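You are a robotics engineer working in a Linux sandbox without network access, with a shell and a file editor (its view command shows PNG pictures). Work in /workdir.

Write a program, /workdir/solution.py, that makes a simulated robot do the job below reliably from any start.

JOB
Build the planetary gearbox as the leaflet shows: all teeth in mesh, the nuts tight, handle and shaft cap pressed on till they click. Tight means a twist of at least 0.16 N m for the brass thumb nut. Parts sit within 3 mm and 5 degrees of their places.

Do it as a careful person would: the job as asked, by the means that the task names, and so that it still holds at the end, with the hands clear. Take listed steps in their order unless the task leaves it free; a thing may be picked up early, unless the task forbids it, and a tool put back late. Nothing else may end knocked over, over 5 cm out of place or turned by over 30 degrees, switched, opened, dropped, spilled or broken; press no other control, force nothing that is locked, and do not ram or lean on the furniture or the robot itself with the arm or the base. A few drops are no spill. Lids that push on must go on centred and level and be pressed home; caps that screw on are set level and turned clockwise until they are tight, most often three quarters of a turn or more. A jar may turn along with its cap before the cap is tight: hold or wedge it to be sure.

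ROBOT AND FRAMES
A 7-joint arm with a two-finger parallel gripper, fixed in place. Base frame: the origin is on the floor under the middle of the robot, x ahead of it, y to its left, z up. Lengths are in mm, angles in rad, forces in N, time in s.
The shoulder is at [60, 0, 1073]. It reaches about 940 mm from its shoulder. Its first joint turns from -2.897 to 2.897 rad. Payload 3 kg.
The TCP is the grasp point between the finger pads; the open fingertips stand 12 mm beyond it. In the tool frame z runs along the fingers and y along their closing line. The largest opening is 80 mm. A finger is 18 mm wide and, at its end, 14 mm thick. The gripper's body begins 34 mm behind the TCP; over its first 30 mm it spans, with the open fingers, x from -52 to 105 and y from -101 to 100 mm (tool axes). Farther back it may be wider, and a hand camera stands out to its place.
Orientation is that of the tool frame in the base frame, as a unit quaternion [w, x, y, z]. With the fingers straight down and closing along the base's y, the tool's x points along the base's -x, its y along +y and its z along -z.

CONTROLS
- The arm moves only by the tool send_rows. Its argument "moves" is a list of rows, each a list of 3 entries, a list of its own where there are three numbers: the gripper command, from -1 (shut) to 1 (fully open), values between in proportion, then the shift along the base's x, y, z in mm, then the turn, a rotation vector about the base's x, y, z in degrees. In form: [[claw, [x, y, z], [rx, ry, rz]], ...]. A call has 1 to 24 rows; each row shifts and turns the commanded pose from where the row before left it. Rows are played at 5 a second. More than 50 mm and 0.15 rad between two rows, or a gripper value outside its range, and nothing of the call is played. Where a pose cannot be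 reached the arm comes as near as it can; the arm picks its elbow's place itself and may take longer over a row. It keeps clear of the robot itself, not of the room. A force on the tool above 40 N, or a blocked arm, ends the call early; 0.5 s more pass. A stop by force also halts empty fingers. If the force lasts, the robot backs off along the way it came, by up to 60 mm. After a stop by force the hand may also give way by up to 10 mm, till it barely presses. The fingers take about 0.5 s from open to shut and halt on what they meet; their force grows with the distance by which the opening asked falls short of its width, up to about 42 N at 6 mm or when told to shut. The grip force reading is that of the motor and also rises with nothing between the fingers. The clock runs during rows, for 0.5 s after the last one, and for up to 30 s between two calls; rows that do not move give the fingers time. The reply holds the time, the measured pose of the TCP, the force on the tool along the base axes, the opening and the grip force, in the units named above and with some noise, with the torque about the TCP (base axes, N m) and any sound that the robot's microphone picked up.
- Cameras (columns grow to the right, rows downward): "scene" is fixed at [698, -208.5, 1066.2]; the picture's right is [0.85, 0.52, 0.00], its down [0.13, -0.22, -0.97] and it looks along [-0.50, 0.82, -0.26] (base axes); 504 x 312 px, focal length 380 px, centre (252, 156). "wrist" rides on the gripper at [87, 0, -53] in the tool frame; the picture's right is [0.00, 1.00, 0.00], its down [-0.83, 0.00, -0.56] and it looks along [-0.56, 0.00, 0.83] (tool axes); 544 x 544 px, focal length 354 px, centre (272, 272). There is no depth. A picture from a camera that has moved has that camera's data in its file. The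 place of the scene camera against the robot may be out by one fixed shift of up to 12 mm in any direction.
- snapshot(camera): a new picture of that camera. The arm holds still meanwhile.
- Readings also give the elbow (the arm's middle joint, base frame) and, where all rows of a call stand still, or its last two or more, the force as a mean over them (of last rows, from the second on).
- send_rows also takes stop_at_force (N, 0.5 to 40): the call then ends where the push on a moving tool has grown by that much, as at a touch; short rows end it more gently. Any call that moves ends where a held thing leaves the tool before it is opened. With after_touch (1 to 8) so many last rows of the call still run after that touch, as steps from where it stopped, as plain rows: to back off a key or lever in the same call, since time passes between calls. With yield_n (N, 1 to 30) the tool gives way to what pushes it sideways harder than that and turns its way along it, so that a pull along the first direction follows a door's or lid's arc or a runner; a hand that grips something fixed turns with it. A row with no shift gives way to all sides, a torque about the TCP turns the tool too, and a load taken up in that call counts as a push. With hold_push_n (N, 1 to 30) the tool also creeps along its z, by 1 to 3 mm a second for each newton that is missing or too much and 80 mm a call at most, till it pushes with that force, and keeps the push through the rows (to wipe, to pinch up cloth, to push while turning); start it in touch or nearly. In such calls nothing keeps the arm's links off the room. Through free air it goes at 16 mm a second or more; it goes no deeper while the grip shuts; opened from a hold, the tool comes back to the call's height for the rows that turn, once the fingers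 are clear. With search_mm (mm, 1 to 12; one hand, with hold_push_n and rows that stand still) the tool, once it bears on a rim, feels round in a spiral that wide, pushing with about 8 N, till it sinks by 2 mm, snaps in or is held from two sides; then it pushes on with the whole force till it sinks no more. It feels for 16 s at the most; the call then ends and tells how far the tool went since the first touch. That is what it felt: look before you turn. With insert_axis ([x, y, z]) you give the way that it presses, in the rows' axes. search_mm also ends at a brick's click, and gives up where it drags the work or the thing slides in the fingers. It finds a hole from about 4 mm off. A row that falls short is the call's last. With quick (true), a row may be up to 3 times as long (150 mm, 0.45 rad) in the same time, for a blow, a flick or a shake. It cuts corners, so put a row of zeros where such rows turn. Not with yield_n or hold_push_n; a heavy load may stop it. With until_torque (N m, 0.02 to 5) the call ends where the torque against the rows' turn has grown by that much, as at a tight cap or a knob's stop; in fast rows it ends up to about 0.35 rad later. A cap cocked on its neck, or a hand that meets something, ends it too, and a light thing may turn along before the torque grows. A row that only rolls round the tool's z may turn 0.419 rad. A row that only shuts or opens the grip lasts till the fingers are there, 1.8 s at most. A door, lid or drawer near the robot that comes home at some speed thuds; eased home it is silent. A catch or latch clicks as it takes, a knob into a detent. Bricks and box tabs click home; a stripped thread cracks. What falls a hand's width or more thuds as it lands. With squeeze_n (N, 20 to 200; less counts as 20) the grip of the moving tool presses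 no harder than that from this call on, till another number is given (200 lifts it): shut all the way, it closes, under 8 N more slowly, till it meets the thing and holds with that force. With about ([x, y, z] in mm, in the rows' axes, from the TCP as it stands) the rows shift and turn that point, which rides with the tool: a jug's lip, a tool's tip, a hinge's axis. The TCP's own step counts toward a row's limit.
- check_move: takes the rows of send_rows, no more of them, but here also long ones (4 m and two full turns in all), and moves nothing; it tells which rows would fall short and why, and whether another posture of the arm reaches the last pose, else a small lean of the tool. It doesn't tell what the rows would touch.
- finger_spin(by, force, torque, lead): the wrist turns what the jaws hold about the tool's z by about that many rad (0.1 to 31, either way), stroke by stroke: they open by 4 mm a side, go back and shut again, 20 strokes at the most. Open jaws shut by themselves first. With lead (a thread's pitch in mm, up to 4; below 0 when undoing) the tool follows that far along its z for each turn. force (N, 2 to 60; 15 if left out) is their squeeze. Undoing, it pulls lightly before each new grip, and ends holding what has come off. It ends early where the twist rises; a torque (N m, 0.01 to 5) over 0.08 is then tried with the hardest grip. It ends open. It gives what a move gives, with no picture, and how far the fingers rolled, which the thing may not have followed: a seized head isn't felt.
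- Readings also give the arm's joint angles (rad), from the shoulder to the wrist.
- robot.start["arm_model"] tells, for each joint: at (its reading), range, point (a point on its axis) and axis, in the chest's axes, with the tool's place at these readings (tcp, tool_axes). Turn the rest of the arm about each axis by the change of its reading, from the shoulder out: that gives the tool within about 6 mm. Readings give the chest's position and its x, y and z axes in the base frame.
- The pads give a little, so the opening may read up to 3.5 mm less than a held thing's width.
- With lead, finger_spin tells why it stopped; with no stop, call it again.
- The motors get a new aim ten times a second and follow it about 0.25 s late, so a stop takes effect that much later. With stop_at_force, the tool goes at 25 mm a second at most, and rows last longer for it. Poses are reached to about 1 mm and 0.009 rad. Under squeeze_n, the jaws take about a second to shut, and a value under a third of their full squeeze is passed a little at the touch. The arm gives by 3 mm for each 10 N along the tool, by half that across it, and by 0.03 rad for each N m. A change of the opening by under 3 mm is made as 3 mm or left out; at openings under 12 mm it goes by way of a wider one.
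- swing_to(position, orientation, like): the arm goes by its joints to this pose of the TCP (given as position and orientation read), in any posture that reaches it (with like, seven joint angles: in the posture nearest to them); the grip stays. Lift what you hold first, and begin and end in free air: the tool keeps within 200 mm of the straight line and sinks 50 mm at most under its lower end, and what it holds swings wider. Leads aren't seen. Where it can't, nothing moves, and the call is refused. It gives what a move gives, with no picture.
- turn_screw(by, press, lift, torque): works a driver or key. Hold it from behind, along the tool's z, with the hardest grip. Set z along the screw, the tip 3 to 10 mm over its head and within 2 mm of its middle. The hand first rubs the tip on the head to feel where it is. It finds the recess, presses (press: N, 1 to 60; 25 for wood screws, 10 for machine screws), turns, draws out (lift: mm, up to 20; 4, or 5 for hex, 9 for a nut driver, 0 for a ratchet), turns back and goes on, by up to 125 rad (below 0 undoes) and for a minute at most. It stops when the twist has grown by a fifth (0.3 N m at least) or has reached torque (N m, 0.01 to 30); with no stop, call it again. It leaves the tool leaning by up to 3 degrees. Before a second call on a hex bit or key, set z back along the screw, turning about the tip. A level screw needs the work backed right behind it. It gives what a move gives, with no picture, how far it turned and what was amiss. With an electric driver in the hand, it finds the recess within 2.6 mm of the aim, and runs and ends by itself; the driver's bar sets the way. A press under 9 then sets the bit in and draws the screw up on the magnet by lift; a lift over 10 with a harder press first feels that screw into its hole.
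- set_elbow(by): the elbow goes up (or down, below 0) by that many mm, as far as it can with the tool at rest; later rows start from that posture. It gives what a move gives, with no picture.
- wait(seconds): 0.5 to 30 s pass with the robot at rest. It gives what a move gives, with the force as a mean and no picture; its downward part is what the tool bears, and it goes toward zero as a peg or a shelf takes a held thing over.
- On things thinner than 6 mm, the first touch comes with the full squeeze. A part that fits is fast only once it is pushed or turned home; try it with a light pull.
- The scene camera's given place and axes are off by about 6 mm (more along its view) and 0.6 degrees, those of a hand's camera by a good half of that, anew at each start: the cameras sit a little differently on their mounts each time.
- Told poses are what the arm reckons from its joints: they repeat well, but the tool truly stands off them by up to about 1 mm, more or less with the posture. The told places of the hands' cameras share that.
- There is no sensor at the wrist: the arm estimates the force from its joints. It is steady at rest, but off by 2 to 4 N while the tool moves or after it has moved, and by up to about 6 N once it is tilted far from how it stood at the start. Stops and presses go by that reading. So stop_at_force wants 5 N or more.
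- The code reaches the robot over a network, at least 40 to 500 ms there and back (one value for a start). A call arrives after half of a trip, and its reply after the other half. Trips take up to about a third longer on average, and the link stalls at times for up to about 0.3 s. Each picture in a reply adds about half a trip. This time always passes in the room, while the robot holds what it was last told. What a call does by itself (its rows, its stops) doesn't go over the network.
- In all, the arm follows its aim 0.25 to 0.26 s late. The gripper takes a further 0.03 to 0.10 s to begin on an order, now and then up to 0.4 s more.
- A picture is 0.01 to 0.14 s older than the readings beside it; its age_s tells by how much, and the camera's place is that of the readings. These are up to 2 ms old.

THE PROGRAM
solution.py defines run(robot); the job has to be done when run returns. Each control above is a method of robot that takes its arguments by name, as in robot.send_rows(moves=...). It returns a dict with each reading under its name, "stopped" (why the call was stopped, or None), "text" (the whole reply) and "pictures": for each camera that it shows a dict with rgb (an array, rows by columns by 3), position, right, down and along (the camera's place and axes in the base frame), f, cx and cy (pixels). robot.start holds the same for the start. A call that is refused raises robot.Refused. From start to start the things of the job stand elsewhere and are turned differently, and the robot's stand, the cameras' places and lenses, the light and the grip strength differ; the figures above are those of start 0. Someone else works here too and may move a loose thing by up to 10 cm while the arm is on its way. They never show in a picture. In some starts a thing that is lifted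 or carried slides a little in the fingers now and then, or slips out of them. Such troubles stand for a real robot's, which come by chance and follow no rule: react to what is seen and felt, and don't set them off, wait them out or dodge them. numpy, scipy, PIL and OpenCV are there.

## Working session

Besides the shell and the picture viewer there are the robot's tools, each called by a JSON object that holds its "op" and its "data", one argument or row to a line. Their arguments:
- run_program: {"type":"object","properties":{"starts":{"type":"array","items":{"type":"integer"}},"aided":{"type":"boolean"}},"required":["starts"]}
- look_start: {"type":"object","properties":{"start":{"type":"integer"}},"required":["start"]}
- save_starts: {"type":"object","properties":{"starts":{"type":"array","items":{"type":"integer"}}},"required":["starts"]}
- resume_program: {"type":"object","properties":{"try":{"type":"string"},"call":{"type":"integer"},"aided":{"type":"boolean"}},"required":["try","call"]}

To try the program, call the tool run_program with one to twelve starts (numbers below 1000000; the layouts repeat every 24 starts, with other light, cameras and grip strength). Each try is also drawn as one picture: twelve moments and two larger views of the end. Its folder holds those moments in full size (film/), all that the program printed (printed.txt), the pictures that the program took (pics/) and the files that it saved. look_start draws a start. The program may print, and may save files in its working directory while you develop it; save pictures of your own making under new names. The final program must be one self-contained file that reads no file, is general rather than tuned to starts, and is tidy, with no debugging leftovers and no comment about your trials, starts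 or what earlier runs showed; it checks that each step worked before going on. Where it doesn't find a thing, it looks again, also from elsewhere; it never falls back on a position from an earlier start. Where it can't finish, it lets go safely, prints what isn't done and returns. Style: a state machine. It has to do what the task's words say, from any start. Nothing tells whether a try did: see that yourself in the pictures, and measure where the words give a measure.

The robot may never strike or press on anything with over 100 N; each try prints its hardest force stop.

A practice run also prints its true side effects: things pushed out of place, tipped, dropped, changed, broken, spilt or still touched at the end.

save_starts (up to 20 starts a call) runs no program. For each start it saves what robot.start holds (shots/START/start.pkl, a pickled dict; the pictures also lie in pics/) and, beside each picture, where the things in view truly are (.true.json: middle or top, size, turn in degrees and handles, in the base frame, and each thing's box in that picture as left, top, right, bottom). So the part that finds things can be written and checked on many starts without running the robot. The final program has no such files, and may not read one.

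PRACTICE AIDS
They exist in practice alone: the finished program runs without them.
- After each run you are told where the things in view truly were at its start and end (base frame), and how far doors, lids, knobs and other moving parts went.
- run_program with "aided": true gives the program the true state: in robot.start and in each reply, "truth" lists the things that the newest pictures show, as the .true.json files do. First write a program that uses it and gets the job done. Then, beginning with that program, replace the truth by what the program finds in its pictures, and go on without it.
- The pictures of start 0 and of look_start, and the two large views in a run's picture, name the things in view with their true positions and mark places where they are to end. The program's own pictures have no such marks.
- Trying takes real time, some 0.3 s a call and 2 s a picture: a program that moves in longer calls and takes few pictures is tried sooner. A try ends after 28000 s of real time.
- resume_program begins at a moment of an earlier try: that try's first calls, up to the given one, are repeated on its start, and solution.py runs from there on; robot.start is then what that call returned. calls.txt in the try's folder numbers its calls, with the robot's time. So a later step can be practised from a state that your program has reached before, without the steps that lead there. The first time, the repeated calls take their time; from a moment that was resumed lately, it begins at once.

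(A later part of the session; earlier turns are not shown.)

```bash
cd /workdir && cat dev/m7_job.py
```

```text
# ----------------------------------------------------------------------------------------------
# The job, as a state machine: each state is a method that returns the next one.
# ----------------------------------------------------------------------------------------------

SURE, LIKELY = 0.5, 0.36
NUT_TURNS, PITCH = 6.1, 1.0
NUT_TWIST = 0.22  # the 0.16 N m asked for, and a margin for the reading's scatter
PRESSED = {BEARING: 12, CAP: 0, HANDLE: 0}  # the push fits, and the opening of the fingers that press them home
SNUG = (*PRESSED, NUT)  # the parts that have to meet their seat within a millimetre
SEEKING = {PLANET: (4, 8, 12), SUN: (4, 8, 12), CRANK: (5, 10, 16, 22, 28), RING: (0.7,), BRIDGE: (0.7,)}  # turns to feel by


class Dropped(Exception):
    """The part has left the fingers."""


class Slipped(Exception):
    """The fingers have lost their place on the part, but still hold it by something."""


class Stuck(Exception):
    """The job cannot go on."""


class Part:
    """A loose part, and the grasps that have failed on it."""

    def __init__(self, kind, pose):
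        self.kind, self.pose = kind, pose
        self.failed, self.ends_known = [], kind.shape not in (CAP, HANDLE)

    @property
    def middle(self):
        return apply(self.pose, self.kind.shape.middle)

    def is_gone(self, views):
        """Tells whether the views show the part's place without it."""
        near = nearest_views(views, self.middle)
        return len(near) > 1 and colour_score(self.kind, self.pose[None], near)[0] < 0.08


class Job:
    def __init__(self, robot):
        self.robot, self.arm = robot, Arm(robot)
        self.box = self.room = None
        self.loose, self.missed = [], []  # the parts that lie about, and where one was looked for in vain
        self.part = self.grasp = self.width = None  # the part in work, the tool's pose on it and its width there
        self.clearance = 13  # how much wider than the part the fingers open
        self.gripped, self.sag = None, 0  # the opening as it was gripped, and how much lower than known it may hang
        self.held = self.taken = None  # the part's pose in the tool frame, as last seen and as it was gripped
        self.last_held = self.last_seen = None
        self.views, self.turned = [], 0  # the pictures of the seat, and the turn that the carrier is to be given
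        self.seated_tool, self.drop = None, 0.0  # the tool's pose with the part seated, and how far the hand stays above it
        self.started = self.fastened = self.hexagon_seen = False
        self.setbacks = self.misses = self.blocked = 0
        self.popped, self.redone, self.doubts = False, [], []

    def run(self):
        state = self.find_foot
        state = getattr(self, "first", state)  # dev
        while state:
            checkpoint(self, state)  # dev
            note("=====", state.__name__, self.box and self.box.done < len(self.box.steps) and self.box.step.kind.name, self.arm.reply["clock"], "call", CALLS[0])  # dev
            try:
                state = state()
            except Dropped:
                note("DROPPED")  # dev
                self.held, self.last_seen = None, self.arm.pose[:3, 3]
                state = self.search
            except Slipped:
                note("SLIPPED")  # dev
                self.gripped, self.sag = self.arm.gap, 20 + self.part.kind.shape.radius
                state = self.set_down
            except (Stuck, self.robot.Refused) as reason:
                print("Stopped:", reason)
                state = self.withdraw if state != self.withdraw else self.report

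    # --- States: finding things ---------------------------------------------------------------

    def find_foot(self):
        """Finds the foot, from the scene picture or by looking round, and calibrates the hand camera on it."""
        arm = self.arm
        sight_fingers(arm.camera, [View(self.robot.start["pictures"]["wrist"], arm.camera, arm.gap)])
        scene = View(self.robot.start["pictures"]["scene"], Camera(), None)
        places = [foot[:3, 3] for foot in self.feet_in(scene, arm.shoulder, 900, 30)[:2]]
        for place in places + [arm.around(640, bearing, TABLE) for bearing in (45, 0, 90, -45, 135, -90)]:
            self.go(self.over(place, 220, 0, -10, 70))
            view = arm.look()
            for foot in self.feet_in(view, place, 330, 9)[:2]:
                foot, _ = best_of(FOOT, [foot @ turn("z", a) for a in range(-60, 60, 3)], grid(4, 1), [view])
                foot, share = fit(FOOT, foot, [view], [4, 4, 2, 0.5, 0.5, 3])
                if share > SURE:
                    self.box = Gearbox(level(foot))
                    return self.survey
        raise Stuck("the foot was not found")

    def survey(self):
        """Looks at the foot from four sides and over the table on both sides of it."""
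        arm, centre = self.arm, self.box.foot[:3, 3]
        close = []
        for roll, opening in ((150, 60), (70, 25), (-70, 45), (0, 80)):
            arm.opening = opening
            self.go(self.over(centre, 160, roll, 0, 10))
            close.append(arm.look())
        sight_fingers(arm.camera, close)
        self.box.foot = calibrate(arm.camera, close, self.box.foot)
        rim = apply(self.box.foot, [polar(r, a) for r in (98, 104) for a in range(0, 360, 6)])
        arm.camera.white = np.median(np.vstack([v.read(v.project(rim[v.shows(rim)])) for v in close]), 0)
        views = self.sweep(((-110, -15, (-130, -260, -380)), (20, -5, (-320, -170, 0, 170, 320, 440)), (-110, -15, (370, 250, 130))))
        self.box = Gearbox(calibrate(arm.camera, close + [v for v in views if v.shows(centre)], self.box.foot))
        note("FOOT", self.box.foot[:3, 3], yaw_of(self.box.foot), "mount", difference(arm.camera.mount, NOMINAL_MOUNT), arm.camera.white)  # dev
        self.room = Surroundings(close + views, self.box.foot)
        for kind in KINDS.values():
            for part in self.detect(kind, views, centre, 560, [self.room.table + BOARD + min(0.6 * kind.shape.top, 16)]):
                self.room.add_spot(part.middle, kind.shape.radius)
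        return self.choose

    def search(self):
        """Looks for a part that was dropped or moved: first where it was last seen, then all over the table."""
        self.setback("it cannot be found")
        self.started = self.fastened = False
        arm, centre = self.arm, self.last_seen
        if self.part in self.loose:
            self.loose.remove(self.part)
            self.missed.append(self.part.middle)
        arm.opening = 80
        views = []
        for radius, stands in ((150, ((150, -50, 0, 30), (190, 40, -15, 40), (150, 0, -15, 110))),
                               (240, ((200, -80, 0, 0), (200, 80, 0, 0), (220, 0, -20, 160)))):
            if centre is not None:
                views += self.look_from([self.over(centre, *stand) for stand in stands])
            if views:
                self.locate_gearbox(views)
                if self.find_on_seat(views) or self.find_near(views, centre, radius):
                    return self.choose
        for rows in (((-110, -15, (-380, -260, -130, 130, 250, 370)), (20, -5, (440, 320, 170, 0, -170, -320))),
                     ((-190, -15, (-480, -330, -180, 0, 180, 330, 480)), (-40, -5, (580, 500, -450, -540)))):
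            views += self.sweep(rows)
            self.locate_gearbox(views)
            heights = self.room.table + np.array([8, 20, 40])
            if self.detect(self.box.step.kind, views, self.box.foot[:3, 3], 660, heights, True) or self.find_on_seat(views):
                return self.choose
        if self.missed:
            self.missed = []
            return self.search
        raise Stuck(f"no {self.box.step.kind.name} was found")

    # --- States: taking a part ----------------------------------------------------------------

    def choose(self):
        """Picks the loose part for the next step, and a grasp that suits its seat too."""
        box, shape = self.box, self.box.step.kind.shape
        if box.done == len(box.steps):
            return self.inspect
        parts = [part for part in self.loose if part.kind is box.step.kind]
        for part in parts:
            if not self.started and (self.is_started(part.pose) or self.is_seated(part.pose)):
                self.loose.remove(part)
                if shape not in SNUG:
                    return self.finish(part.pose)
                self.part, self.started = part, True
        if shape is HANDLE and abs(box.crank_offset()) > 8 and self.setbacks < 6:
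            self.turned = -round(box.crank_offset())
            return self.steer
        if self.started:
            return self.regrip if shape is NUT else self.press
        if not parts:
            self.part = self.last_seen = None
            return self.search
        fallen = [part for part in parts if apart(part.pose, box.foot) < 88]
        if shape in (BEARING, RING) and not fallen:
            self.turned = self.carrier_turn()
            if self.turned or np.linalg.norm(box.tip) > 2:
                return self.steer
        if shape is CRANK and not self.hexagon_seen:
            return self.sight_hexagon
        plans = [(plan, part) for part in fallen or parts for plan in [self.plan(part)] if plan]
        if not plans:
            self.part = (fallen or parts)[0]
            return self.make_way
        (_, self.grasp, self.width, self.clearance), self.part = min(plans, key=lambda item: item[0][0])
        return self.approach if self.part.ends_known else self.tell_ends

    def make_way(self):
        """No grasp is left on the part: turns the carrier off it, tries the failed grasps anew, looks again or shoves it."""
        part, fallen = self.part, apart(self.part.pose, self.box.foot) < 88
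        self.turned = self.freeing_turn(part) if part.kind.shape is BEARING and fallen else 0
        if self.turned:
            return self.steer
        if part.failed:
            part.failed = []
            return self.choose
        self.blocked += 1
        if self.blocked > 5:
            raise Stuck(f"the hand cannot get at the {part.kind.name}")
        self.last_seen = part.middle
        on_peg = tilt_of(part.pose) < 3 and 2 < part.pose[2, 3] - self.room.table - BOARD and not fallen
        return self.shove if self.blocked > 1 and not on_peg else self.search

    def shove(self):
        """Pushes a part that cannot be gripped where it lies out into the open, with the shut fingers."""
        arm, stroke = self.arm, self.shoving(self.part)
        if stroke:
            arm.opening = 0
            self.go(shift(0, 0, 45) @ stroke[0])
            if arm.trim(stroke[0], 4, stop_at_force=8):
                arm.line(stroke[1], 2, stop_at_force=10)
                self.last_seen = self.part.middle + arm.pose[:3, 3] - stroke[0][:3, 3]
            arm.rise(45, 10)
        return self.search

    def sight_hexagon(self):
        """Measures the turn of the sun's hexagon, which the crank will hide."""
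        box, self.arm.opening = self.box, 80
        views = self.look_from([self.over(box.foot[:3, 3], 135, roll, 0, 0) for roll in (60, -30)])
        self.locate_gearbox(views)
        box.measure_hexagon(views)
        self.hexagon_seen = True
        return self.choose

    def tell_ends(self):
        """Looks at both ends of the cap or the handle to find out where the hole is."""
        arm, part, views = self.arm, self.part, []
        arm.opening, axis = 80, part.pose[:3, 2]
        for normal in (axis, -axis):
            stands = [self.aimed(part.middle, 135, yaw, lean) for yaw in range(0, 360, 15) for lean in (0, -15)]
            stands = [(unit(apply(tool, NOMINAL_MOUNT[:3, 3]) - part.middle) @ normal - abs(arm.posture(tool)[3]) / 2000, tool)
                      for tool in stands if self.reaches(tool) and overlap(tool, hand_boxes(80), self.obstacles(), 8) < -5]
            facing, tool = max(stands, key=lambda stand: stand[0], default=(0, None))
            if facing > 0.35:
                self.go(tool)
                views.append(arm.look())
                if not self.resight(views[-1]):
                    return self.search
                if abs(part.pose[:3, 2] @ axis) < 0.9:
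                    self.setback("it keeps moving")
                    return self.choose
        part.pose, part.ends_known = oriented(part.kind, part.pose, views, []), True
        return self.choose

    def approach(self):
        """Looks at the part from above, comes down round it and looks again. A round part is first seen from the side."""
        arm, part = self.arm, self.part
        kind, before, hover = part.kind, part.pose, shift(0, 0, 48) @ self.grasp
        arm.opening = min(80, self.width + 34)
        self.go(hover if kind.period else self.rolled(hover))
        views = [arm.look()]
        if not self.resight(views[0]):
            return self.search
        change = difference(part.pose, before)
        tipped = np.linalg.norm(swing(part.pose[:3, 2], before[:3, 2]))
        if np.linalg.norm(change[:3]) > 7 or tipped > 9 or np.linalg.norm(change[3:]) > 16:
            self.setback("it keeps moving")
            return self.choose
        arm.opening = min(80, self.width + self.clearance)
        if not kind.period:
            self.go(hover)
        arm.trim(shift(0, 0, 32) @ self.grasp_now(before))
        if arm.trim(shift(0, 0, 5) @ self.grasp_now(before), 4, stop_at_force=8):
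            views.append(arm.look())
            tilt = 0.4 if tilt_of(part.pose) < 2 else 3
            spin = 3 if kind.period or tilt > 1 else 0.01
            part.pose, share = fit(kind.shape, part.pose, views, [3, 3, 3, tilt, tilt, spin], self.neighbours(part), 7)
            note("DOWN", difference(part.pose, before), share, part.pose[:3, 3]); mark(views[1], "down", [(kind.shape, part.pose)])  # dev
            if not is_seen(kind, part.pose, views, share, LIKELY - 0.06):
                self.last_seen = part.middle
                arm.rise(40)
                return self.search
            grasp = self.grasp_now(before)
            if arm.trim(grasp, 2.5, stop_at_force=8) or arm.pose[2, 3] - grasp[2, 3] < 1.5:
                self.grasp = grasp
                return self.take
        self.setback("the fingers meet something on their way to it")
        part.failed.append(self.grasp)
        arm.rise(40)
        return self.choose

    def take(self):
        """Shuts the fingers on the part, which centres it between them, and lifts it."""
        arm, part = self.arm, self.part
        held = shift(0, -(inverse(arm.pose) @ self.grasp)[1, 3], 0) @ inverse(arm.pose) @ part.pose
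        arm.grip(0)
        if not -5 < arm.gap - self.width < 3:
            part.failed.append(self.grasp)
            self.last_seen = part.middle
            arm.grip(self.width + self.clearance)
            arm.rise(40)
            return self.search
        self.held = self.taken = held
        self.missed = []
        self.loose.remove(part)
< truncated lines 294-862 >
...np.inf
            drop = max(0.0, overlap(tool, boxes, points, 3 if near is None else 2))
            cost += drop + 0.2 * max(0.0, overlap(tool, boxes, points, 7) - drop)
            if drop < most and cost < (best[0] if best else np.inf):
                best = cost, twist, drop
        return best

    def pressing(self, near=None, turned=0):
        """The cheapest way to press the next part home, as cost and the tool's pose on the seated part."""
        box, step = self.box, self.box.step
        shape = step.kind.shape
        points = np.vstack([cloud([body for body in box.bodies() if body[0] not in (CARRIER, BEARING)]), self.room.leaflet])
        options = []
        for yaw in range(0, 360, 10):
            touch = hand([0, 0, shape.top + FINGERTIP], yaw)
            tool = box.motion(box.pressed_tip(), turned) @ box.seat(step) @ touch
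            if self.reaches(tool, 8) and self.reaches(shift(0, 0, 60) @ tool):
                away = 0 if near is None else abs(self.arm.posture(tool)[3] - self.arm.posture(near)[3])
                options.append((self.strain(tool) + 0.05 * away, touch, tool))
        for cost, touch, tool in sorted(options, key=lambda option: option[0]):
            if overlap(tool, hand_boxes(PRESSED[shape] + 2), points, 4) < -2:
                return cost, touch
        return None

    def carrier_turn(self):
        """How far to turn the carrier: so that the next bearing can be pressed on, and at last as the leaflet shows it."""
        if self.box.step.kind.shape is not BEARING:
            turned = round(wrap(60 - self.box.angle, 120))
            return turned if abs(turned) > 8 and self.setbacks < 3 else 0
        best = None
        for turned in sorted(range(-180, 180, 15), key=abs):
            cost = 0.05 * abs(turned) + 4 * (turned != 0)
            plan = self.pressing(None, turned) if not best or cost + 3 < best[0] else None
            if plan and (not best or cost + plan[0] < best[0]):
                best = cost + plan[0], turned
        if not best:
            raise Stuck("the hand cannot press a bearing onto the carrier")
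        return best[1]

    def freeing_turn(self, part):
        """How far to turn the carrier so that the hand gets at a part that has fallen under it."""
        angle = self.box.angle
        for turned in (25, -25, 50, -50):
            self.box.angle = angle + turned
            plan, self.box.angle = self.plan(part), angle
            if plan:
                return turned
        return 0

    def steering(self, step, opening, turned):
        """The best pose of the tool on the carrier or the crank to turn it from, with a free pin or the arm between the fingers."""
        box, options = self.box, []
        fixed = [body for body in box.bodies() if body[0] in (FOOT, NUT, CAP)]
        points = np.vstack([cloud(fixed + [(part.kind.shape, part.pose) for part in self.loose]), self.room.leaflet])
        motions = [np.eye(4)] + [box.motion(0 * UP, angle) for angle in np.linspace(0, turned, 7)]
        if step is box.crank:
            ways = itertools.product([0], [(26, 0, 1.5)], (0, 180), (0, 10, -10))
        else:
            ways = itertools.product(THIRDS, [(PIN_RADIUS, 0, 16.5)], (0, 180, 25, -25, 155, 205), (0, 10, -10))
        for angle, point, yaw, lean in ways:
            hold = turn("z", angle) @ hand(point, yaw, lean) @ shift(0, 0, -FINGERTIP)
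            tools = [motion @ box.seat(step) @ hold for motion in motions]
            rolls = [self.arm.posture(tool)[3] for tool in tools]
            if all(self.reaches(tool) for tool in tools) and np.abs(np.diff(rolls)).max() < 90:
                busy = 50 * (box.step.kind.shape is BEARING and angle == box.step.angle and self.started)
                options.append((max(map(self.strain, tools)) + 4 * (yaw % 180 > 0) + 0.2 * abs(lean) + busy, hold, tools))
        for _, hold, tools in sorted(options, key=lambda option: option[0]):
            if all(overlap(tool, hand_boxes(opening), points, 3) < 0 for tool in tools):
                return hold
        raise Stuck(f"the hand cannot get at the {step.kind.name}")

    def resting(self, held, width, near, part=None):
        """The cheapest way to put a held part down on a board, as cost and pose of the tool."""
        arm, room, kind = self.arm, self.room, (part or self.part).kind
        points = np.vstack([self.obstacles(part), room.boards + 2.5 * UP])
        tall = cKDTree(points[points[:, 2] > room.table + BOARD + 1][:, :2])
        ranges = np.linalg.norm(room.spots[:, :2] - arm.shoulder[:2], axis=1)
        costs = (np.linalg.norm(room.spots[:, :2] - near[:2], axis=1) + 2 * np.abs(ranges - 560)
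                 - 4 * np.minimum(room.room, kind.shape.radius + 25))
        free = tall.query(room.spots[:, :2])[0] > min(kind.shape.radius + 22, 60)
        spots = []
        for spot in room.spots[free][np.argsort(costs[free])]:
            if len(spots) < 3 and all(apart(spot, other) > 50 for other in spots):
                spots.append(spot)
        options = []
        for spot, lean in itertools.product(spots, (0, 8, -8, 15, -15, 20, 24, 28, -22, -30, -38, -45, -50)):
            tilt = tilt_of(tidied(kind, hand(spot, 0, lean) @ held))
            for roll in range(-90, 181, 45):
                tool = hand(spot, arm.bearing(spot) + roll, lean)
                middle = apply(tool @ held, kind.shape.middle)
                tool = shift(*(spot - middle)[:2], spot[2] - lowest(kind.shape, tool @ held)) @ tool
                options.append((tilt + 0.3 * self.strain(tool), tool))
        best = None
        for cost, tool in sorted(options, key=lambda option: option[0]):
            if best and cost > best[0]:
                break
            if (self.reaches(tool) and self.reaches(shift(0, 0, 60) @ tool)
                    and tall.query(apply(tool @ held, kind.shape.cloud[::5])[:, :2])[0].min() > 5):
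                drop = max(0.0, overlap(tool, hand_boxes(width + 13), points, 3),
                           room.table + BOARD + 1 - underside(tool, hand_boxes(20)))
                if drop < 8 and (not best or cost + 2 * drop < best[0]):
                    best = cost + 2 * drop, shift(0, 0, drop) @ tool
        return best and (best[0] + 80, best[1])

    def shoving(self, part):
        """The tool's first and last pose in the stroke that pushes a part to where it has the most room."""
        points, own = self.obstacles(part), apply(part.pose, part.kind.shape.cloud)
        points, bottom = points[np.abs(points[:, :2] - part.middle[:2]).max(1) < 300], own[:, 2].min()
        walls, options = cKDTree(points[points[:, 2] > bottom + 2]), []
        for heading, length in itertools.product(range(0, 360, 15), (20, 35, 55)):
            ahead = polar(1, heading)
            gaps = [walls.query(own[::3] + way * ahead)[0] for way in np.linspace(0, length, 8)]
            if max(np.sum(gap < 1.5) for gap in gaps) > np.sum(gaps[0] < 1.5) + 3:
                continue
            behind = ((own - part.middle) @ ahead).min()
            gain = min(gaps[-1].min(), 20) - 0.05 * length - 0.2 * max(0, self.arm.range(part.middle + length * ahead) - 680)
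            for height, side, lean in itertools.product((0.15, 0.6), range(0, 360, 90), (0, 20, -20)):
                tip = part.middle + (behind - (17 if side % 180 else 12)) * ahead
                first = hand([*tip[:2], bottom + height * np.ptp(own[:, 2]) + abs(lean) / 6], heading + side, lean) @ shift(0, 0, -FINGERTIP)
                tools = [shift(way * ahead) @ first for way in np.linspace(0, length + 3, 4)]
                if all(self.reaches(tool) for tool in tools):
                    options.append((0.3 * self.strain(first) + 4 * height - gain, tools))
        for _, tools in sorted(options, key=lambda option: option[0]):
            if overlap(tools[0], hand_boxes(0), own, 1) < 0 and all(overlap(tool, hand_boxes(0), points, 1) < 0 for tool in tools):
                return tools[0], tools[-1]
        return None

    def free_roll(self, tool, opening, limit):
        """How far toward a limit the tool can roll from a pose, within the wrist's range and clear of everything."""
        points, boxes, sign = self.obstacles(), hand_boxes(opening), np.sign(limit)
        points = points[np.linalg.norm(points[:, :2] - tool[:2, 3], axis=1) > 14]
        spare = 150 + sign * (self.arm.posture(tool)[3] - 45)
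        angles = sign * np.linspace(0, np.clip(spare, 0, abs(limit)), 16)
        return float(next((a for a, b in zip(angles, angles[1:]) if overlap(tool @ turn("z", b), boxes, points, 3) > -1), angles[-1]))

    def rolled(self, tool):
        """The same pose rolled by up to a quarter turn, for a look from the side."""
        now = self.arm.posture(self.arm.pose)[3] - self.arm.posture(tool)[3]
        angles = [self.free_roll(tool, max(self.arm.opening, self.width) + 8, limit) for limit in (80, -80)]
        angle = max(angles, key=lambda a: abs(a) - 0.1 * abs(a + now))
        return tool @ turn("z", angle)

    def grasp_now(self, before):
        """The planned grasp, carried along from the part's earlier pose to its present one."""
        return self.part.pose @ inverse(before) @ self.grasp

    def over(self, point, height, roll, lean, back):
        """A pose for looking at a point, at a height over the table and short of the point."""
        arm = self.arm
        bearing = arm.bearing(point)
        return arm.within_reach(hand(arm.around(max(arm.range(point) - back, 380), bearing, TABLE + height), bearing + roll, lean))

    @staticmethod
    def aimed(point, distance, yaw, lean):
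        """The pose of the tool whose camera looks straight at a point."""
        return hand(point, yaw, lean) @ shift(-apply(NOMINAL_MOUNT, [0, 0, distance]))

    # --- Moving -------------------------------------------------------------------------------

    def go(self, goal):
        if not self.travel(goal):
            raise Stuck("the arm does not get where it should")

    def look_from(self, stands):
        """Takes a picture from each of those poses that the arm gets to."""
        return [self.arm.look() for stand in stands if self.travel(stand)]

    def travel(self, goal):
        """Travels to a pose, as low as the hand and what it holds stay well clear of everything. Tells whether it got there."""
        arm = self.arm
        for attempt in range(3):
            if attempt == 2:
                arm.unwind()
            arm.lift_elbow(40 if attempt else 90)
            self.check_grip()
            route = arm.route(goal)
            if self.held is not None:
                route = [shift(0, 0, min(arm.aim[2, 3], goal[2, 3]) - tool[2, 3]) @ tool for tool in route]
            rises = np.array([self.headroom(tool) for tool in route])
            heights = ndimage.maximum_filter1d(np.array([tool[2, 3] for tool in route]) + rises, 3)
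            corners = [arm.within_reach(shift(0, 0, max(0, height - tool[2, 3])) @ tool, 0) for tool, height in zip(route, heights)]
            if apart(arm.aim, goal) < 3 and len(route) == 2:
                corners = []
            arrived = arm.follow(corners + [goal])
            self.check_grip()
            if arrived:
                return True
            arm.rise(30, 10)
        return False

    def headroom(self, tool):
        """How far a pose on the way has to be raised."""
        if not self.room:
            return 0.0
        boxes = hand_boxes(max(self.arm.gap, self.arm.opening))
        if self.held is not None:
            boxes = np.vstack([boxes, box_round(self.part.kind.shape, shift(0, 0, self.sag) @ self.held)])
        floor = self.room.table + BOARD + 8 + max([24] + [step.kind.shape.top for step in self.box.steps[self.box.done:]])
        if apart(tool, self.box.foot) < 105 + (self.part.kind.shape.radius * 2 if self.held is not None else 45):
            floor = self.room.table + 94
        return max(0.0, floor - underside(tool, boxes), overlap(tool, boxes, self.obstacles(), 12) + 6)

    def sweep(self, rows):
        """Takes pictures along arcs round the shoulder, each given by range, lean and lengths from the foot."""
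        arm, centre, stands = self.arm, self.box.foot[:3, 3], []
        for beyond, lean, lengths in rows:
            distance = np.clip(arm.range(centre) + beyond, 380, 770)
            bearings = arm.bearing(centre) + np.degrees(np.array(lengths) / distance)
            stands += [arm.within_reach(hand(arm.around(distance, a, TABLE + 220), a, lean)) for a in bearings]
        return self.look_from(stands)

    def left(self):
        """How far the tool still is above the pose in which the part is seated."""
        return self.arm.pose[2, 3] - self.seated_tool[2, 3]

    def descend(self, height, stride, force):
        if self.left() > height + 0.3:
            self.arm.trim(shift(0, 0, height) @ self.seated_tool, stride, stop_at_force=force)
            self.check_grip()

    def probe(self, moves, height, enough, stride, force):
        """Descends to a height as aimed, and then under each of the moves, until the tool is low enough. Tells whether it is."""
        goal = self.seated_tool
        self.descend(height, stride, force)
        for move in moves:
            if self.left() >= enough:
                self.arm.rise(2)
                self.seated_tool = move @ goal
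                self.arm.trim(shift(0, 0, self.left() + 1) @ self.seated_tool)
                self.descend(height, stride, force)
        return self.left() < enough

    def rock(self, tip):
        """Moves the tool along with the carrier, from its present tip to another."""
        arm, box = self.arm, self.box
        if np.linalg.norm(tip - box.tip) > 0.5:
            arm.play([box.motion(between) @ arm.aim for between in np.linspace(box.tip, tip, 7)[1:]])
            box.tip = tip

    def put_down(self, tool):
        arm = self.arm
        self.go(shift(0, 0, 12 + self.sag) @ tool)
        arm.trim(shift(0, 0, -1) @ tool, 2, stop_at_force=6)
        self.held = None
        arm.grip(self.width + 13)
        arm.rise(45, 10)

    def check_grip(self):
        if self.held is not None:
            self.last_held = self.held
            if self.arm.gap < 3 or "left the tool" in (self.arm.reply["stopped"] or ""):
                raise Dropped
            if abs(self.arm.gap - self.gripped) > 4:
                raise Slipped

    def listen(self):
        """Notes what has been heard: the cap and the handle snap as they take, and the cap pops if it comes off."""
        sounds, self.arm.sounds = self.arm.sounds, ""
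        self.fastened |= self.box.step.kind.shape in (CAP, HANDLE) and ("snap" in sounds or "click" in sounds)
        self.popped |= "pop" in sounds

    def setback(self, reason):
        self.setbacks += 1
        note("SETBACK", reason)  # dev
        if self.setbacks > 14:
            raise Stuck(f"{self.box.step.kind.name}: {reason}")


def run(robot):
    Job(robot).run()
```

```bash
cd /workdir && sed -n 292,600p dev/m7_job.py
```

```text
        self.missed = []
        self.loose.remove(part)
        self.gripped, self.sag, self.misses = arm.gap, 0, 0
        arm.rise(14, 4)
        self.check_grip()
        return self.carry

    # --- States: putting it in its place ------------------------------------------------------

    def carry(self):
        """Takes the part to above its seat, clear of the gearbox wherever that may stand. A snug seat is first seen from the side."""
        step, place = self.box.step, self.placing(self.held, self.width)
        if not place:
            return self.set_down
        self.seated_tool, self.views = self.box.seat(step, place[1]) @ inverse(self.held), []
        above = shift(0, 0, 94 - step.height) @ self.seated_tool
        self.go(self.rolled(above) if step.kind.shape in SNUG else above)
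        return self.align

    def align(self):
        """Measures the seat and the held part in one picture, and brings the part just over the seat."""
        arm, box, step = self.arm, self.box, self.box.step
        view, snug = arm.look(), step.kind.shape in SNUG
        view.load = [(step.kind.shape, view.tool @ self.held)]
        self.views = self.views[:1] + [view]
        if not box.measure(self.views) and len(self.views) == 1:
            self.setback("the gearbox cannot be made out")
            self.refind_gearbox()
            return self.carry
        if not self.resight_held(view):
            raise Slipped
        box.recount(self.views, 0)
        mark(view, "align", box.bodies() + [(step.kind.shape, view.tool @ self.held)])  # dev
        place = self.placing(self.held, self.width, self.seated_tool)
        if not place:
            return self.set_down
        _, twist, self.drop = place
        self.seated_tool = box.seat(step, twist) @ inverse(self.held)
        offset = difference(arm.pose, self.seated_tool)
        note("OFFSET", offset, "drop", self.drop)  # dev
        far = np.linalg.norm(offset[:2]) > 8 or np.linalg.norm(offset[3:]) > 10
        if far:
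            if not snug or len(self.views) > 1:
                self.setback("its seat keeps moving")
            self.go(shift(0, 0, 94 - step.height) @ self.seated_tool)
        if self.left() > step.depth + 22:
            arm.trim(shift(0, 0, self.left() - 3) @ self.seated_tool)
            clear = arm.trim(shift(0, 0, step.depth + 7) @ self.seated_tool, 5, stop_at_force=10)
            self.check_grip()
            return self.align if clear else self.back_off
        if far:
            return self.align
        for height in (5.5, 4, 2.5, 1.2):
            arm.trim(shift(0, 0, step.depth + height) @ self.seated_tool)
            self.check_grip()
            if apart(arm.pose, self.seated_tool) < (0.3 if snug else 0.5):
                break
        note("AIMED", difference(arm.pose, self.seated_tool))  # dev
        return self.start if step.kind.shape in PRESSED else self.lower

    def lower(self):
        """Lets the part down onto its shaft, pin or posts as far as the hand can follow it, feeling for the hole and the mesh."""
        arm, step = self.arm, self.box.step
        shape, entered = step.kind.shape, max(step.depth - 6, self.drop)
        shifts = [shift(polar(radius, angle)) for radius, pitch in ((0.9, 60), (1.8, 40)) for angle in range(0, 360, pitch)]
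        if not self.probe([] if shape in (PLANET, CRANK, NUT) else shifts[:15 if self.misses else 6], entered, step.depth - 2.5, 1.5, 8):
            if shape is NUT:
                arm.feel(8, -UP)
                self.check_grip()
                self.seated_tool = shift(*difference(arm.pose, self.seated_tool)[:2], 0) @ self.seated_tool
                self.descend(entered, 1.5, 8)
            if self.left() > step.depth - 2.5 and shape is not CRANK:
                return self.back_off
        if shape is NUT:
            self.misses = 0
            return self.spin
        centre = shift((self.seated_tool @ self.held)[:3, 3])
        sizes = SEEKING.get(shape, ())[:None if self.misses else 3]
        twists = [centre @ turn("z", sign * size) @ inverse(centre) for size in sizes for sign in (1, -1)]
        force = 9 if shape in (PLANET, SUN, CRANK) else 12
        if self.probe([np.eye(4), *twists, *shifts[:6]], self.drop or -1, self.drop + 2.2, 3, force):
            return self.release
        return self.back_off

    def back_off(self):
        """Lifts a part that did not go down, to look at it again."""
        self.setback("it does not go onto its seat")
        self.misses, self.hexagon_seen, self.views = self.misses + 1, False, []
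        self.arm.rise(max(self.box.step.depth + 8 - self.left(), 5), 5)
        self.check_grip()
        if self.misses > (1 if self.box.step is self.box.crank else 2):
            return self.set_down
        return self.carry if self.box.step.kind.shape in SNUG else self.align

    def spin(self):
        """Runs the nut down its stud, in strokes as long as the wrist and the room allow."""
        arm, wanted = self.arm, 360 * (NUT_TURNS if self.held is not None else np.clip(self.left() / PITCH + 0.5, 1, NUT_TURNS))
        first, angle, turned, self.held = arm.aim, 0.0, 0.0, None
        back, forth = (self.free_roll(first, self.width + 10, limit) for limit in (-330, 330))
        if forth - back < 70:
            raise Stuck("there is no room to turn the nut")
        while turned < wanted:
            if arm.opening or forth < 60:
                arm.roll(first, angle, back, self.width + 10)
                angle = back
            stroke = min(forth - angle, max(wanted - turned, 30))
            turned += stroke
            first = shift(0, 0, -min(PITCH * stroke / 360, max(self.left(), 0))) @ first
            arm.roll(first, angle, angle + stroke, 0)
            angle, arm.opening = angle + stroke, self.width + 10
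        arm.roll(first, angle, np.clip(angle, back, forth - 60), self.width + 10)
        return self.tighten

    def regrip(self):
        """Brings the open fingers round a nut that sits on its stud."""
        arm, box, step = self.arm, self.box, self.box.step
        point, yaw, self.width = step.kind.grips[0]
        self.last_held = inverse(hand(point, yaw) @ shift(0, 0, -FINGERTIP))
        place = self.placing(self.last_held, self.width + 6)
        if not place:
            raise Stuck("the hand cannot get at the nut")
        arm.opening = self.width + 12
        self.go(shift(0, 0, 35) @ box.seat(step, place[1]) @ inverse(self.last_held))
        pose, share = self.sight_on_seat([arm.look()])
        if share < LIKELY or not self.is_started(pose):
            self.last_seen = pose[:3, 3]
            return self.search
        self.seated_tool = box.seat(step, place[1]) @ inverse(self.last_held)
        for height in (25, max(self.misfit(pose)[1], 0)):
            arm.trim(shift(0, 0, height) @ self.seated_tool, 4, stop_at_force=8)
        return self.spin

    def tighten(self):
        """Turns the nut on in small steps until the twist has risen and the pads ride over its corners: then it turns no more."""
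        arm = self.arm
        twists, risen = [arm.twist()], False
        arm.grip(0)
        gaps = [arm.gap]
        while len(twists) < 20 and not self.fastened:
            arm.play([arm.aim @ turn("z", 2.5)])
            twists.append(arm.twist())
            gaps.append(arm.gap)
            risen |= twists[-1] - min(twists) > NUT_TWIST
            self.fastened = risen and (np.ptp(gaps) > 0.15 or self.misses > 1)
        arm.play([arm.aim @ turn("z", angle) for angle in (2.5, 5)])
        arm.grip(self.width + 10)
        note("TWIST", self.fastened, np.array(twists), np.array(gaps))  # dev
        self.misses += 1
        return self.retreat if self.fastened or self.misses > 5 else self.spin

    def start(self):
        """Pushes a bearing, the cap or the handle on until it stays there, following the carrier if that tips."""
        arm, box, step = self.arm, self.box, self.box.step
        self.descend(step.depth - 1.8, 1.5, 8)
        self.rock(box.pressed_tip())
        axis, touch = box.seat(step)[:3, 2], arm.pose
        if self.misses:
            arm.feel(12, -axis)
            self.listen()
            self.check_grip()
        for force in (9, 13, 17):
            if np.linalg.norm(arm.pose[:3, 3] - touch[:3, 3]) < 6 and not self.fastened:
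                arm.push(force, 1.2, -axis)
                self.listen()
                self.check_grip()
        arm.push(4, 1.6, -axis)
        view = arm.look()
        view.load = [(step.kind.shape, view.tool @ self.held)]
        box.measure([view])
        self.resight_held(view)
        aside, height, tilt = self.misfit(arm.pose @ self.held)
        note("STARTED", np.array([aside, height, tilt])); mark(view, "start", box.bodies() + [(step.kind.shape, view.tool @ self.held)])  # dev
        if not self.fastened and (height > step.depth - 3.2 or tilt > 12 and height > step.depth - 5):
            self.rock(0.55 * box.tip)
            return self.back_off
        self.held, self.started = None, True
        arm.grip(self.width + 10)
        arm.line(shift(max(18, step.kind.shape.top + 6) * axis) @ arm.aim, 6)
        box.tip = 0.55 * box.tip
        return self.press

    def press(self):
        """Pushes the started part home with the fingertips."""
        arm, box, step = self.arm, self.box, self.box.step
        shape, plan = step.kind.shape, self.pressing(arm.pose)
        if not plan:
            if shape is not BEARING:
                raise Stuck(f"the hand cannot press the {step.kind.name} home")
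            self.turned = self.carrier_turn()
            return self.steer
        arm.opening, touch = PRESSED[shape], plan[1]
        self.go(shift(0, 0, step.depth + 18) @ box.seat(step) @ touch)
        pose, share = self.sight_on_seat([arm.look()])
        aside, height, tilt = self.misfit(pose)
        if share < LIKELY - 0.06 or aside > 2.8 or tilt > 20:
            self.last_seen = pose[:3, 3]
            return self.search
        for clearance in (9, 3, 0.5):
            arm.trim(box.seat(step) @ shift(0, 0, height + clearance) @ touch, 6, stop_at_force=12)
        self.rock(box.pressed_tip())
        seat = box.seat(step)
        self.seated_tool, self.last_held = seat @ touch, inverse(touch)
        for force in (23, 30, 30):
            arm.push(force, 2.4, -seat[:3, 2])
            self.listen()
            note("PRESSED", self.left(), self.fastened)  # dev
            if self.fastened or shape is BEARING and self.left() < 0.3:
                break
        arm.push(4, 1.6, -seat[:3, 2])
        arm.line(shift((step.depth + 4) * seat[:3, 2]) @ arm.aim, 5)
        box.tip = 0.55 * box.tip
        return self.retreat

    def steer(self):
        """Takes the carrier by a pin or the crank by its arm, sets it level and turns it to where the next step needs it."""
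        arm, box, turned = self.arm, self.box, self.turned
        step, width = (box.crank, 16) if box.crank in box.seated else (box.carrier, 7.7)
        self.setback(f"the {step.kind.name} does not stay where it is put")
        arm.opening, hold = width + 10.5, self.steering(step, width + 10.5, turned)
        before = box.seat(step) @ hold
        self.go(shift(0, 0, 28) @ before)
        if not box.measure([arm.look()]) or apart(before, box.seat(step) @ hold) > 12:
            self.refind_gearbox()
            return self.choose
        if all([arm.trim(box.seat(step) @ shift(0, 0, height) @ hold, 6, stop_at_force=8) for height in (13, 0)]):
            if np.linalg.norm(box.tip) > 2:
                arm.grip(0)
                self.rock(0 * UP)
            arm.grip(width + 4.3)
            if turned:
                angles = np.linspace(0, turned + np.copysign(3, turned), 2 + abs(turned) // 6)[1:]
                arm.play([box.motion(box.tip, angle) @ arm.aim for angle in angles])
                box.angle += turned / step.ratio
        arm.grip(width + 10.5)
        arm.rise(40, 10)
        views = [arm.look()]
        box.measure(views)
        box.recount(views, self.started)
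        return self.choose

    def release(self):
        self.held = None
        self.arm.grip(self.width + 6)
        return self.retreat

    def retreat(self):
        self.arm.rise(max(35, 92 - self.box.step.height - self.left()), 10)
        self.arm.grip(80)
        return self.check

    def check(self):
        """Makes sure by sight that the part sits in its place, and that it has clicked or is tight if it has to."""
        arm, box, step = self.arm, self.box, self.box.step
        views = [arm.look()]
        twist = yaw_of(inverse(box.seat(step)) @ self.seated_tool @ self.last_held)
        while True:
            pose, share = self.sight_on_seat(views, twist)
            clicked = self.fastened and step.kind.shape in PRESSED and self.is_started(pose) and self.misfit(pose)[1] < 3
            if is_seen(step.kind, pose, views, share, LIKELY - 0.04) and (clicked or self.is_seated(pose)):
                if self.fastened or step.kind.shape not in (NUT, CAP, HANDLE):
                    return self.finish(pose)
                if self.started and self.misses > 0:
                    self.doubts.append(f"the {step.kind.name} is down, but was not felt or heard to be fast")
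                    return self.finish(pose)
            if share > LIKELY and self.is_started(pose):
                self.setback("it does not go home")
                self.started, self.misses = True, self.misses + 1
                return self.choose
            if len(views) == 2:
                self.last_seen = pose[:3, 3]
                return self.search
            self.go(self.over(pose[:3, 3], 140, 50 if arm.posture(arm.pose)[3] < 0 else -50, 0, 0))
            views.append(arm.look())

    def finish(self, pose):
        self.box.add(pose)
        self.listen()
        self.part, self.started, self.fastened = None, False, False
        self.setbacks = self.misses = self.blocked = 0
        return self.choose

    def set_down(self):
        """Puts the held part on a free spot of a board, as upright as the hand can get it, to take it anew."""
        arm, part = self.arm, self.part
        self.setback("it cannot be held in a way that fits")
        rest = self.resting(self.held, self.width, arm.pose[:3, 3])
        if not rest:
            raise Stuck(f"there is no place to put the {part.kind.name} down")
        self.put_down(rest[1])
        pose = rest[1] @ self.last_held
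        self.last_seen = apply(pose, part.kind.shape.middle)
        if self.sag or tilt_of(tidied(part.kind, pose)) > 30:
            return self.search
        part.pose = level(tidied(part.kind, pose))
        part.pose[2, 3], part.failed = self.room.table + BOARD, []
        self.loose.append(part)
        return self.choose

    # --- States: the end ----------------------------------------------------------------------

    def inspect(self):
        """Looks the finished gearbox over from two sides, and goes back to a part that has come off or loose."""
        box = self.box
        views = self.look_from([self.over(box.foot[:3, 3], 165, roll, 0, 10) for roll in (-45, 45)])
        self.locate_gearbox(views)
        bodies, amiss = box.bodies(), []
        for k, step in enumerate(box.steps, 1):
            if step.height > 50:
                shape, seat = bodies[k]
```

```bash
cd /workdir && sed -n 600,865p dev/m7_job.py
```

```text
                shape, seat = bodies[k]
                pose, share = fit(shape, seat, views, [1, 1, 1, 1, 1, 2 if step.kind.period else 0.01], bodies[:k] + bodies[k + 1:], 4)
                error = difference(pose, seat)
                note("INSPECT", step.kind.name, error, share); mark(views[1], "inspect", bodies[::-1])  # dev
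                if share < LIKELY or np.linalg.norm(error[:3]) > 2.5 or tilt_of(pose) > 5 or shape is CAP and self.popped:
                    amiss.append(step)
        for step in amiss:
            if step.kind.shape in SNUG and step not in self.redone:
                box.reopen(step)
                self.redone.append(step)
                self.started, self.popped = True, self.popped and step.kind.shape is not CAP
                return self.choose
        self.doubts += [f"the {step.kind.name} is not seen in its place at the end" for step in amiss]
        return self.withdraw

    def withdraw(self):
        """Puts down what is still in the fingers and takes the hand away."""
        arm = self.arm
        try:
            if self.held is not None:
                arm.rise(max(0, self.room.table + 95 - lowest(self.part.kind.shape, arm.pose @ self.held)), 5)
                rest = self.resting(self.held, self.width, arm.pose[:3, 3])
                if rest:
                    self.put_down(rest[1])
        except (Dropped, Slipped):
            arm.grip(80)
        arm.rise(max(0, TABLE + 170 - arm.pose[2, 3]), 10)
        return self.report

    def report(self):
        box = self.box or Gearbox()
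        left = [step.kind.name for step in box.steps[box.done:]]
        print("Not fitted: " + ", ".join(left) + "." if left else "All parts of the gearbox are fitted.")
        for doubt in self.doubts:
            print("Not made sure of:", doubt)

    # --- Seeing -------------------------------------------------------------------------------

    def feet_in(self, view, centre, radius, spread):
        """Rough poses of the foot that a view suggests, the likeliest first."""
        points = [p for p in propose(BASE, [view], centre, radius, [TABLE + 8]) if 300 < self.arm.range(p) < 880 and view.shows(p)]
        found = [best_of(FOOT, [shift(*p[:2], TABLE) @ turn("z", a) for a in range(0, 120, 10)], grid(spread, spread / 9), [view])
                 for p in points[:10]]
        return [pose for pose, _ in sorted(found, key=lambda item: -item[1])]

    def locate_gearbox(self, views):
        """Follows the gearbox in those views that show it, also if it was pushed aside."""
        box = self.box
        views = nearest_views(views, box.foot[:3, 3], 2)
        if not views or box.measure(views):
            return
        for foot in self.feet_in(views[0], box.foot[:3, 3], 200, 9)[:2]:
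            foot[2, 3] = self.room.table
            turns = [shift(foot[:3, 3] - box.foot[:3, 3]) @ box.foot @ turn("z", a) for a in range(-60, 60, 2)]
            foot, _ = best_of(FOOT, turns, grid(4, 1), views, [(s, shift(foot[:3, 3] - box.foot[:3, 3]) @ p) for s, p in box.bodies()[1:]])
            before, box.foot = box.foot, foot
            if box.measure(views):
                return
            box.foot = before

    def refind_gearbox(self):
        self.locate_gearbox(self.look_from([self.over(self.box.foot[:3, 3], 200, roll, -10, 40) for roll in (-40, 40)]))

    def find_on_seat(self, views):
        """Tells whether the missing part is on its own seat after all."""
        kind, near = self.box.step.kind, nearest_views(views, self.box.seat(self.box.step)[:3, 3], 2)
        if len(near) < 2:
            return False
        pose, share = self.sight_on_seat(near)
        found = share > SURE - 0.05 and colour_score(kind, pose[None], near)[0] > 0.25
        if found and (self.is_started(pose) or self.is_seated(pose)):
            self.loose.append(Part(kind, pose))
            return True
        return False

    def find_near(self, views, centre, radius):
        """Looks for the missing part round a point, and for others that have left their places there."""
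        gone = [part for part in self.loose if apart(part.middle, centre) < 120 and part.is_gone(views)]
        note("GONE", [(part.kind.name, part.middle) for part in gone])  # dev
        self.loose = [part for part in self.loose if part not in gone]
        kinds = dict.fromkeys([self.box.step.kind] + [part.kind for part in gone])
        return [self.detect(kind, views, centre, radius, self.room.table + np.arange(8, 90, 12), True) for kind in kinds][0]

    def detect(self, kind, views, centre, radius, heights, tumbled=False):
        """Adds to the loose parts those of a kind that the views show and that are not yet known."""
        wanted = kind.count - sum(item.kind is kind for item in self.loose + self.box.seated)
        known = self.box.bodies() + [(part.kind.shape, part.pose) for part in self.loose]
        taken = cloud([body for body in known if body[0] is not FOOT])
        fixed = cloud([body for k, body in enumerate(known) if 0 < k <= self.box.done or body[0] is kind.shape])
        if kind.shape is HANDLE:
            views = [view.without(known[0], known[1:]) for view in views]
        found, tried = [], 0
        for point in propose(kind, views, centre, radius, heights, lambda p: self.ceiling(kind, p) + kind.shape.reach):
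            near = nearest_views(views, point)
            if (len(near) < 2 or self.room.covers(point) or self.arm.range(point) > 930 or not tumbled and apart(point, self.box.foot) < 95
                    or kind.period <= 60 and np.linalg.norm(taken - point, axis=1).min(initial=99) < 6):
                continue
            others = [body for body in known if apart(body[1], point) < body[0].radius + 110]
            pose, share = recognise(kind, near, point, others, tumbled)
            tried += 1
            share -= 0.12 * sum(np.linalg.norm(place - point) < 22 for place in self.missed)
            if share > LIKELY and self.can_rest(kind, pose, fixed if tumbled and share > SURE else taken):
                shown = np.mean([view.sees(apply(pose, kind.shape.cloud[::7]), others) for view in near])
                found.append((share * min(1, 0.5 + shown), Part(kind, pose)))
            note("  seen", kind.name, point, share, pose is not None and (pose[:3, 3], round(tilt_of(pose)), self.can_rest(kind, pose, taken)))  # dev
            if sum(share > 0.6 for share, _ in found) >= wanted or tried >= wanted + 6:
                break
        new = []
        for _, part in sorted(found, key=lambda item: -item[0]):
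            if len(new) < wanted and all(np.linalg.norm(part.middle - other.middle) > 12 for other in new):
                new.append(part)
        self.loose += new
        note("DETECT", kind.name, [(p.pose[:3, 3], round(tilt_of(p.pose))) for p in new])  # dev
        return new

    def can_rest(self, kind, pose, taken):
        """Tells whether a pose is one that something supports, and no other part's place."""
        bottom, middle = lowest(kind.shape, pose), apply(pose, kind.shape.middle)
        distance, small = apart(middle, self.box.foot), kind.shape.radius < 25
        ground = self.room.ground(middle) if small else self.room.table
        low = self.room.table + 8 if distance < 88 - kind.shape.reach else ground - 4
        sunk = FOOT.contains(apply(inverse(self.box.foot) @ shift(0, 0, 4) @ pose, kind.shape.cloud)).mean()
        shared = kind.shape.contains(apply(inverse(pose), taken)).sum()
        return low < bottom < self.ceiling(kind, middle) and sunk < 0.2 and shared < 25

    def ceiling(self, kind, points):
        """The greatest height at which a part's underside can rest at each of the points."""
        distances = np.linalg.norm(points[..., :2] - self.box.foot[:2, 3], axis=-1)
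        return self.room.table + np.where(distances < 90 + kind.shape.radius, 95, 30)

    def neighbours(self, part):
        bodies = self.box.bodies() + [(other.kind.shape, other.pose) for other in self.loose if other is not part]
        return [body for body in bodies if apart(body[1], part.pose) < body[0].radius + 100]

    def resight(self, view):
        """Refines the pose of the part in work from near by. Tells whether it is still about there."""
        part, kind, others = self.part, self.part.kind, self.neighbours(self.part)
        self.last_seen = part.middle
        flat = tilt_of(part.pose) < 2.5
        pose, _ = best_of(kind.shape, [level(part.pose) if flat else part.pose], grid(5, 0.7), [view], others)
        tilt = 0.3 if flat else 4
        pose, share = fit(kind.shape, pose, [view], [2, 2, 1.5, tilt, tilt, 4 if kind.period or not flat else 0.01], others, 4)
        note("RESIGHT", difference(pose, part.pose), share, colour_score(kind, pose[None], [view])); mark(view, "hover", [(kind.shape, pose)])  # dev
        if share < LIKELY + 0.06:
            other, better = recognise(kind, [view], part.middle, others)
            if better > share + 0.08:
                pose, share, part.ends_known = likest(kind, other, part.pose), better, kind.shape not in (CAP, HANDLE)
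        part.pose = oriented(kind, pose, [view], others)
        return is_seen(kind, pose, [view], share, LIKELY)

    def resight_held(self, view):
        """Measures how the part sits in the fingers: as it was gripped, or else swivelled and slid along or across them."""
        kind, others, view.load = self.part.kind, self.box.bodies(), []
        across, spin = (1, 2) if kind.period else (0.3, 0.01)
        pose, share = fit(kind.shape, view.tool @ self.taken, [view], [across, 0.5, 1, 0.7, 1.5, spin], others, 5, view.tool)
        note("HELD", difference(inverse(view.tool) @ pose, self.taken), share)  # dev
        angles = np.linspace(-1, 1, 17) * (40 if kind.period <= 60 else 20)
        turns = [view.tool @ shift(0, 0, 7) @ turn("y", a) @ shift(0, 0, -7) @ self.taken for a in angles]
        taken = self.taken  # dev
        for reach, sigma, margin in ((0.7, 0.6, 0.05), (8.4, 3, 0.09)):
            if share < 0.7 - margin * 2:
                shifts = [(x, 0, z) for x in np.arange(-reach, reach + 0.1, 0.7) for z in np.arange(-8, 10.1, 0.6)]
                slid, _ = best_of(kind.shape, turns, np.array(shifts) @ view.tool[:3, :3].T, [view], others)
                slid, better = fit(kind.shape, slid, [view], [sigma, 0.5, 3, 1.5, 6, spin], others, 4, view.tool)
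                note("SLID", reach, difference(inverse(view.tool) @ slid, taken), better)  # dev
                if better > share + margin:
                    pose, share, self.taken = slid, better, inverse(view.tool) @ slid
        seen = is_seen(kind, pose, [view], share, 0.25)
        if seen:
            self.held = inverse(view.tool) @ pose
        view.load = [(kind.shape, view.tool @ self.held)]
        return seen

    def sight_on_seat(self, views, twist=0.0):
        """Measures the gearbox and the next part, somewhere on the way down to its seat. Gives its pose and the fit's share."""
        box, step = self.box, self.box.step
        shape, period = step.kind.shape, step.kind.period
        box.measure(views, [(shape, box.seat(step, twist))])
        turns = [box.seat(step, twist + a) for a in (range(-12, 13, 3) if period else [0])]
        pose, _ = best_of(shape, turns, np.outer(np.arange(-2, step.depth, 0.7), turns[0][:3, 2]), views, box.bodies())
        pose, share = fit(shape, pose, views, [0.4, 0.4, 1, 1.5, 1.5, 3 if period else 0.01], box.bodies(), 3)
        note("ON SEAT", difference(pose, box.seat(step, twist)), share); mark(views[-1], "check", box.bodies() + [(shape, pose)])  # dev
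        return pose, share

    def misfit(self, pose):
        """How far the next part stands aside from its seat's axis and above its seat, and its tilt."""
        error = inverse(self.box.seat(self.box.step)) @ tidied(self.box.step.kind, pose)
        return np.linalg.norm(error[:2, 3]), error[2, 3], tilt_of(error)

    def is_seated(self, pose):
        aside, height, tilt = self.misfit(pose)
        return aside < 2.2 and -3.5 < height < (1.3 if self.box.step.kind.shape in PRESSED else 2.2) and tilt < 4.5

    def is_started(self, pose):
        aside, height, tilt = self.misfit(pose)
        return self.box.step.kind.shape in SNUG and aside < 2.5 and -3.5 < height < self.box.step.depth - 1 and tilt < 15

    # --- Planning -----------------------------------------------------------------------------

    def obstacles(self, but=None):
        bodies = self.box.bodies() + [(part.kind.shape, part.pose) for part in self.loose if part is not but]
        return np.vstack([cloud(bodies), self.room.points])

    def reaches(self, tool, spare=3):
        length, roll = self.arm.slack(tool)
        return length > spare and roll > 14

    def strain(self, tool):
        """A cost for poses that lean, or are near the end of the arm's reach or of the wrist's roll."""
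        length, roll = self.arm.slack(tool)
        return (0.25 * tilt_of(tool @ FINGERS_DOWN) + 0.7 * max(0, 18 - length) + 0.2 * max(0, 40 - roll)
                + 0.02 * abs(self.arm.posture(tool)[3]))

    def plan(self, part):
        """The cheapest grasp on a part, as cost, pose of the tool, width and clearance. A tight one is the last resort."""
        return (self.cheapest(part, grasps(part.kind, part.pose), 13, (9, 5, 2))
                or self.cheapest(part, edge_grasps(part.kind, part.pose), 7, (2, 0.7)))

    def cheapest(self, part, candidates, clearance, margins):
        points, own = self.obstacles(part), apply(part.pose, part.kind.shape.cloud)
        points = points[np.abs(points[:, :2] - part.middle[:2]).max(1) < 300]
        options = [(self.strain(tool), tool, width) for tool, width in candidates
                   if self.reaches(tool) and self.reaches(shift(0, 0, 60) @ tool) and underside(tool, BODY_BOXES) > self.room.table + 1
                   and all(np.linalg.norm(difference(tool, failed) / [9, 9, 9, 25, 25, 25]) > 1 for failed in part.failed)]
        best, weighed = None, 0
        for cost, tool, width in sorted(options, key=lambda option: option[0]):
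            if best and (cost > best[0] or weighed > 48):
                break
            boxes = hand_boxes(width + clearance)
            if overlap(tool, boxes, points, margins[-1]) < 0 and overlap(tool, BODY_BOXES, np.vstack([own, points + 3 * UP]), 1) < 0:
                cost += 9 - next(margin for margin in margins if overlap(tool, boxes, points, margin) < 0)
                held = inverse(tool) @ part.pose
                onward = self.placing(held, width) or self.resting(held, width, part.middle, part)
                weighed += 1 if part.kind.period or tilt_of(part.pose) > 25 or not onward or onward[0] > 80 else 8
                if onward and (not best or cost + onward[0] < best[0]):
                    best = cost + onward[0], tool, width, clearance
        note("PLAN", part.kind.name, clearance, best and (round(best[0], 1), self.arm.posture(best[1])))  # dev
        return best

    def placing(self, held, width, near=None):
        """The cheapest way to seat a held part, as cost, twist and the height from which it has to slide down."""
        box, step = self.box, self.box.step
        if step.kind.shape is NUT and abs(apply(held, NUT.middle)[0]) > 1.5:
            return None
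        points = np.vstack([cloud(box.bodies()[:1 if step.kind.shape is BEARING else None]), self.room.leaflet])
        boxes, options = hand_boxes(width + (10 if step.kind.shape in PRESSED else 6)), []
        for twist, cost in box.twists():
            if near is not None and not step.kind.period:
                twist += wrap(yaw_of(inverse(box.seat(step)) @ near @ held), 15)
            tool = box.seat(step, twist) @ inverse(held)
            if tool[2, 2] < (-0.997 if step.kind.shape is NUT else -0.84) and self.reaches(tool, 0) and self.reaches(shift(0, 0, 70) @ tool, 0):
                if step.kind.shape is NUT:
                    cost += 0.1 * abs(self.arm.posture(tool)[3] - 75)
                if near is not None:
                    cost += 12 * (np.linalg.norm(difference(tool, near)[3:]) > 8)
                options.append((cost + self.strain(tool), twist, tool))
        best, most = None, (0.5 if near is None else 1.5) if step.kind.shape in SNUG else step.depth - 9
        for cost, twist, tool in sorted(options, key=lambda option: option[0]):
            if best and cost > best[0]:
                break
            if step.kind.shape is BEARING:
                tool = box.motion(box.pressed_tip()) @ shift(0, 0, 6) @ tool
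                cost += self.strain(tool) if self.reaches(tool, 6) else np.inf
            drop = max(0.0, overlap(tool, boxes, points, 3 if near is None else 2))
            cost += drop + 0.2 * max(0.0, overlap(tool, boxes, points, 7) - drop)
            if drop < most and cost < (best[0] if best else np.inf):
```

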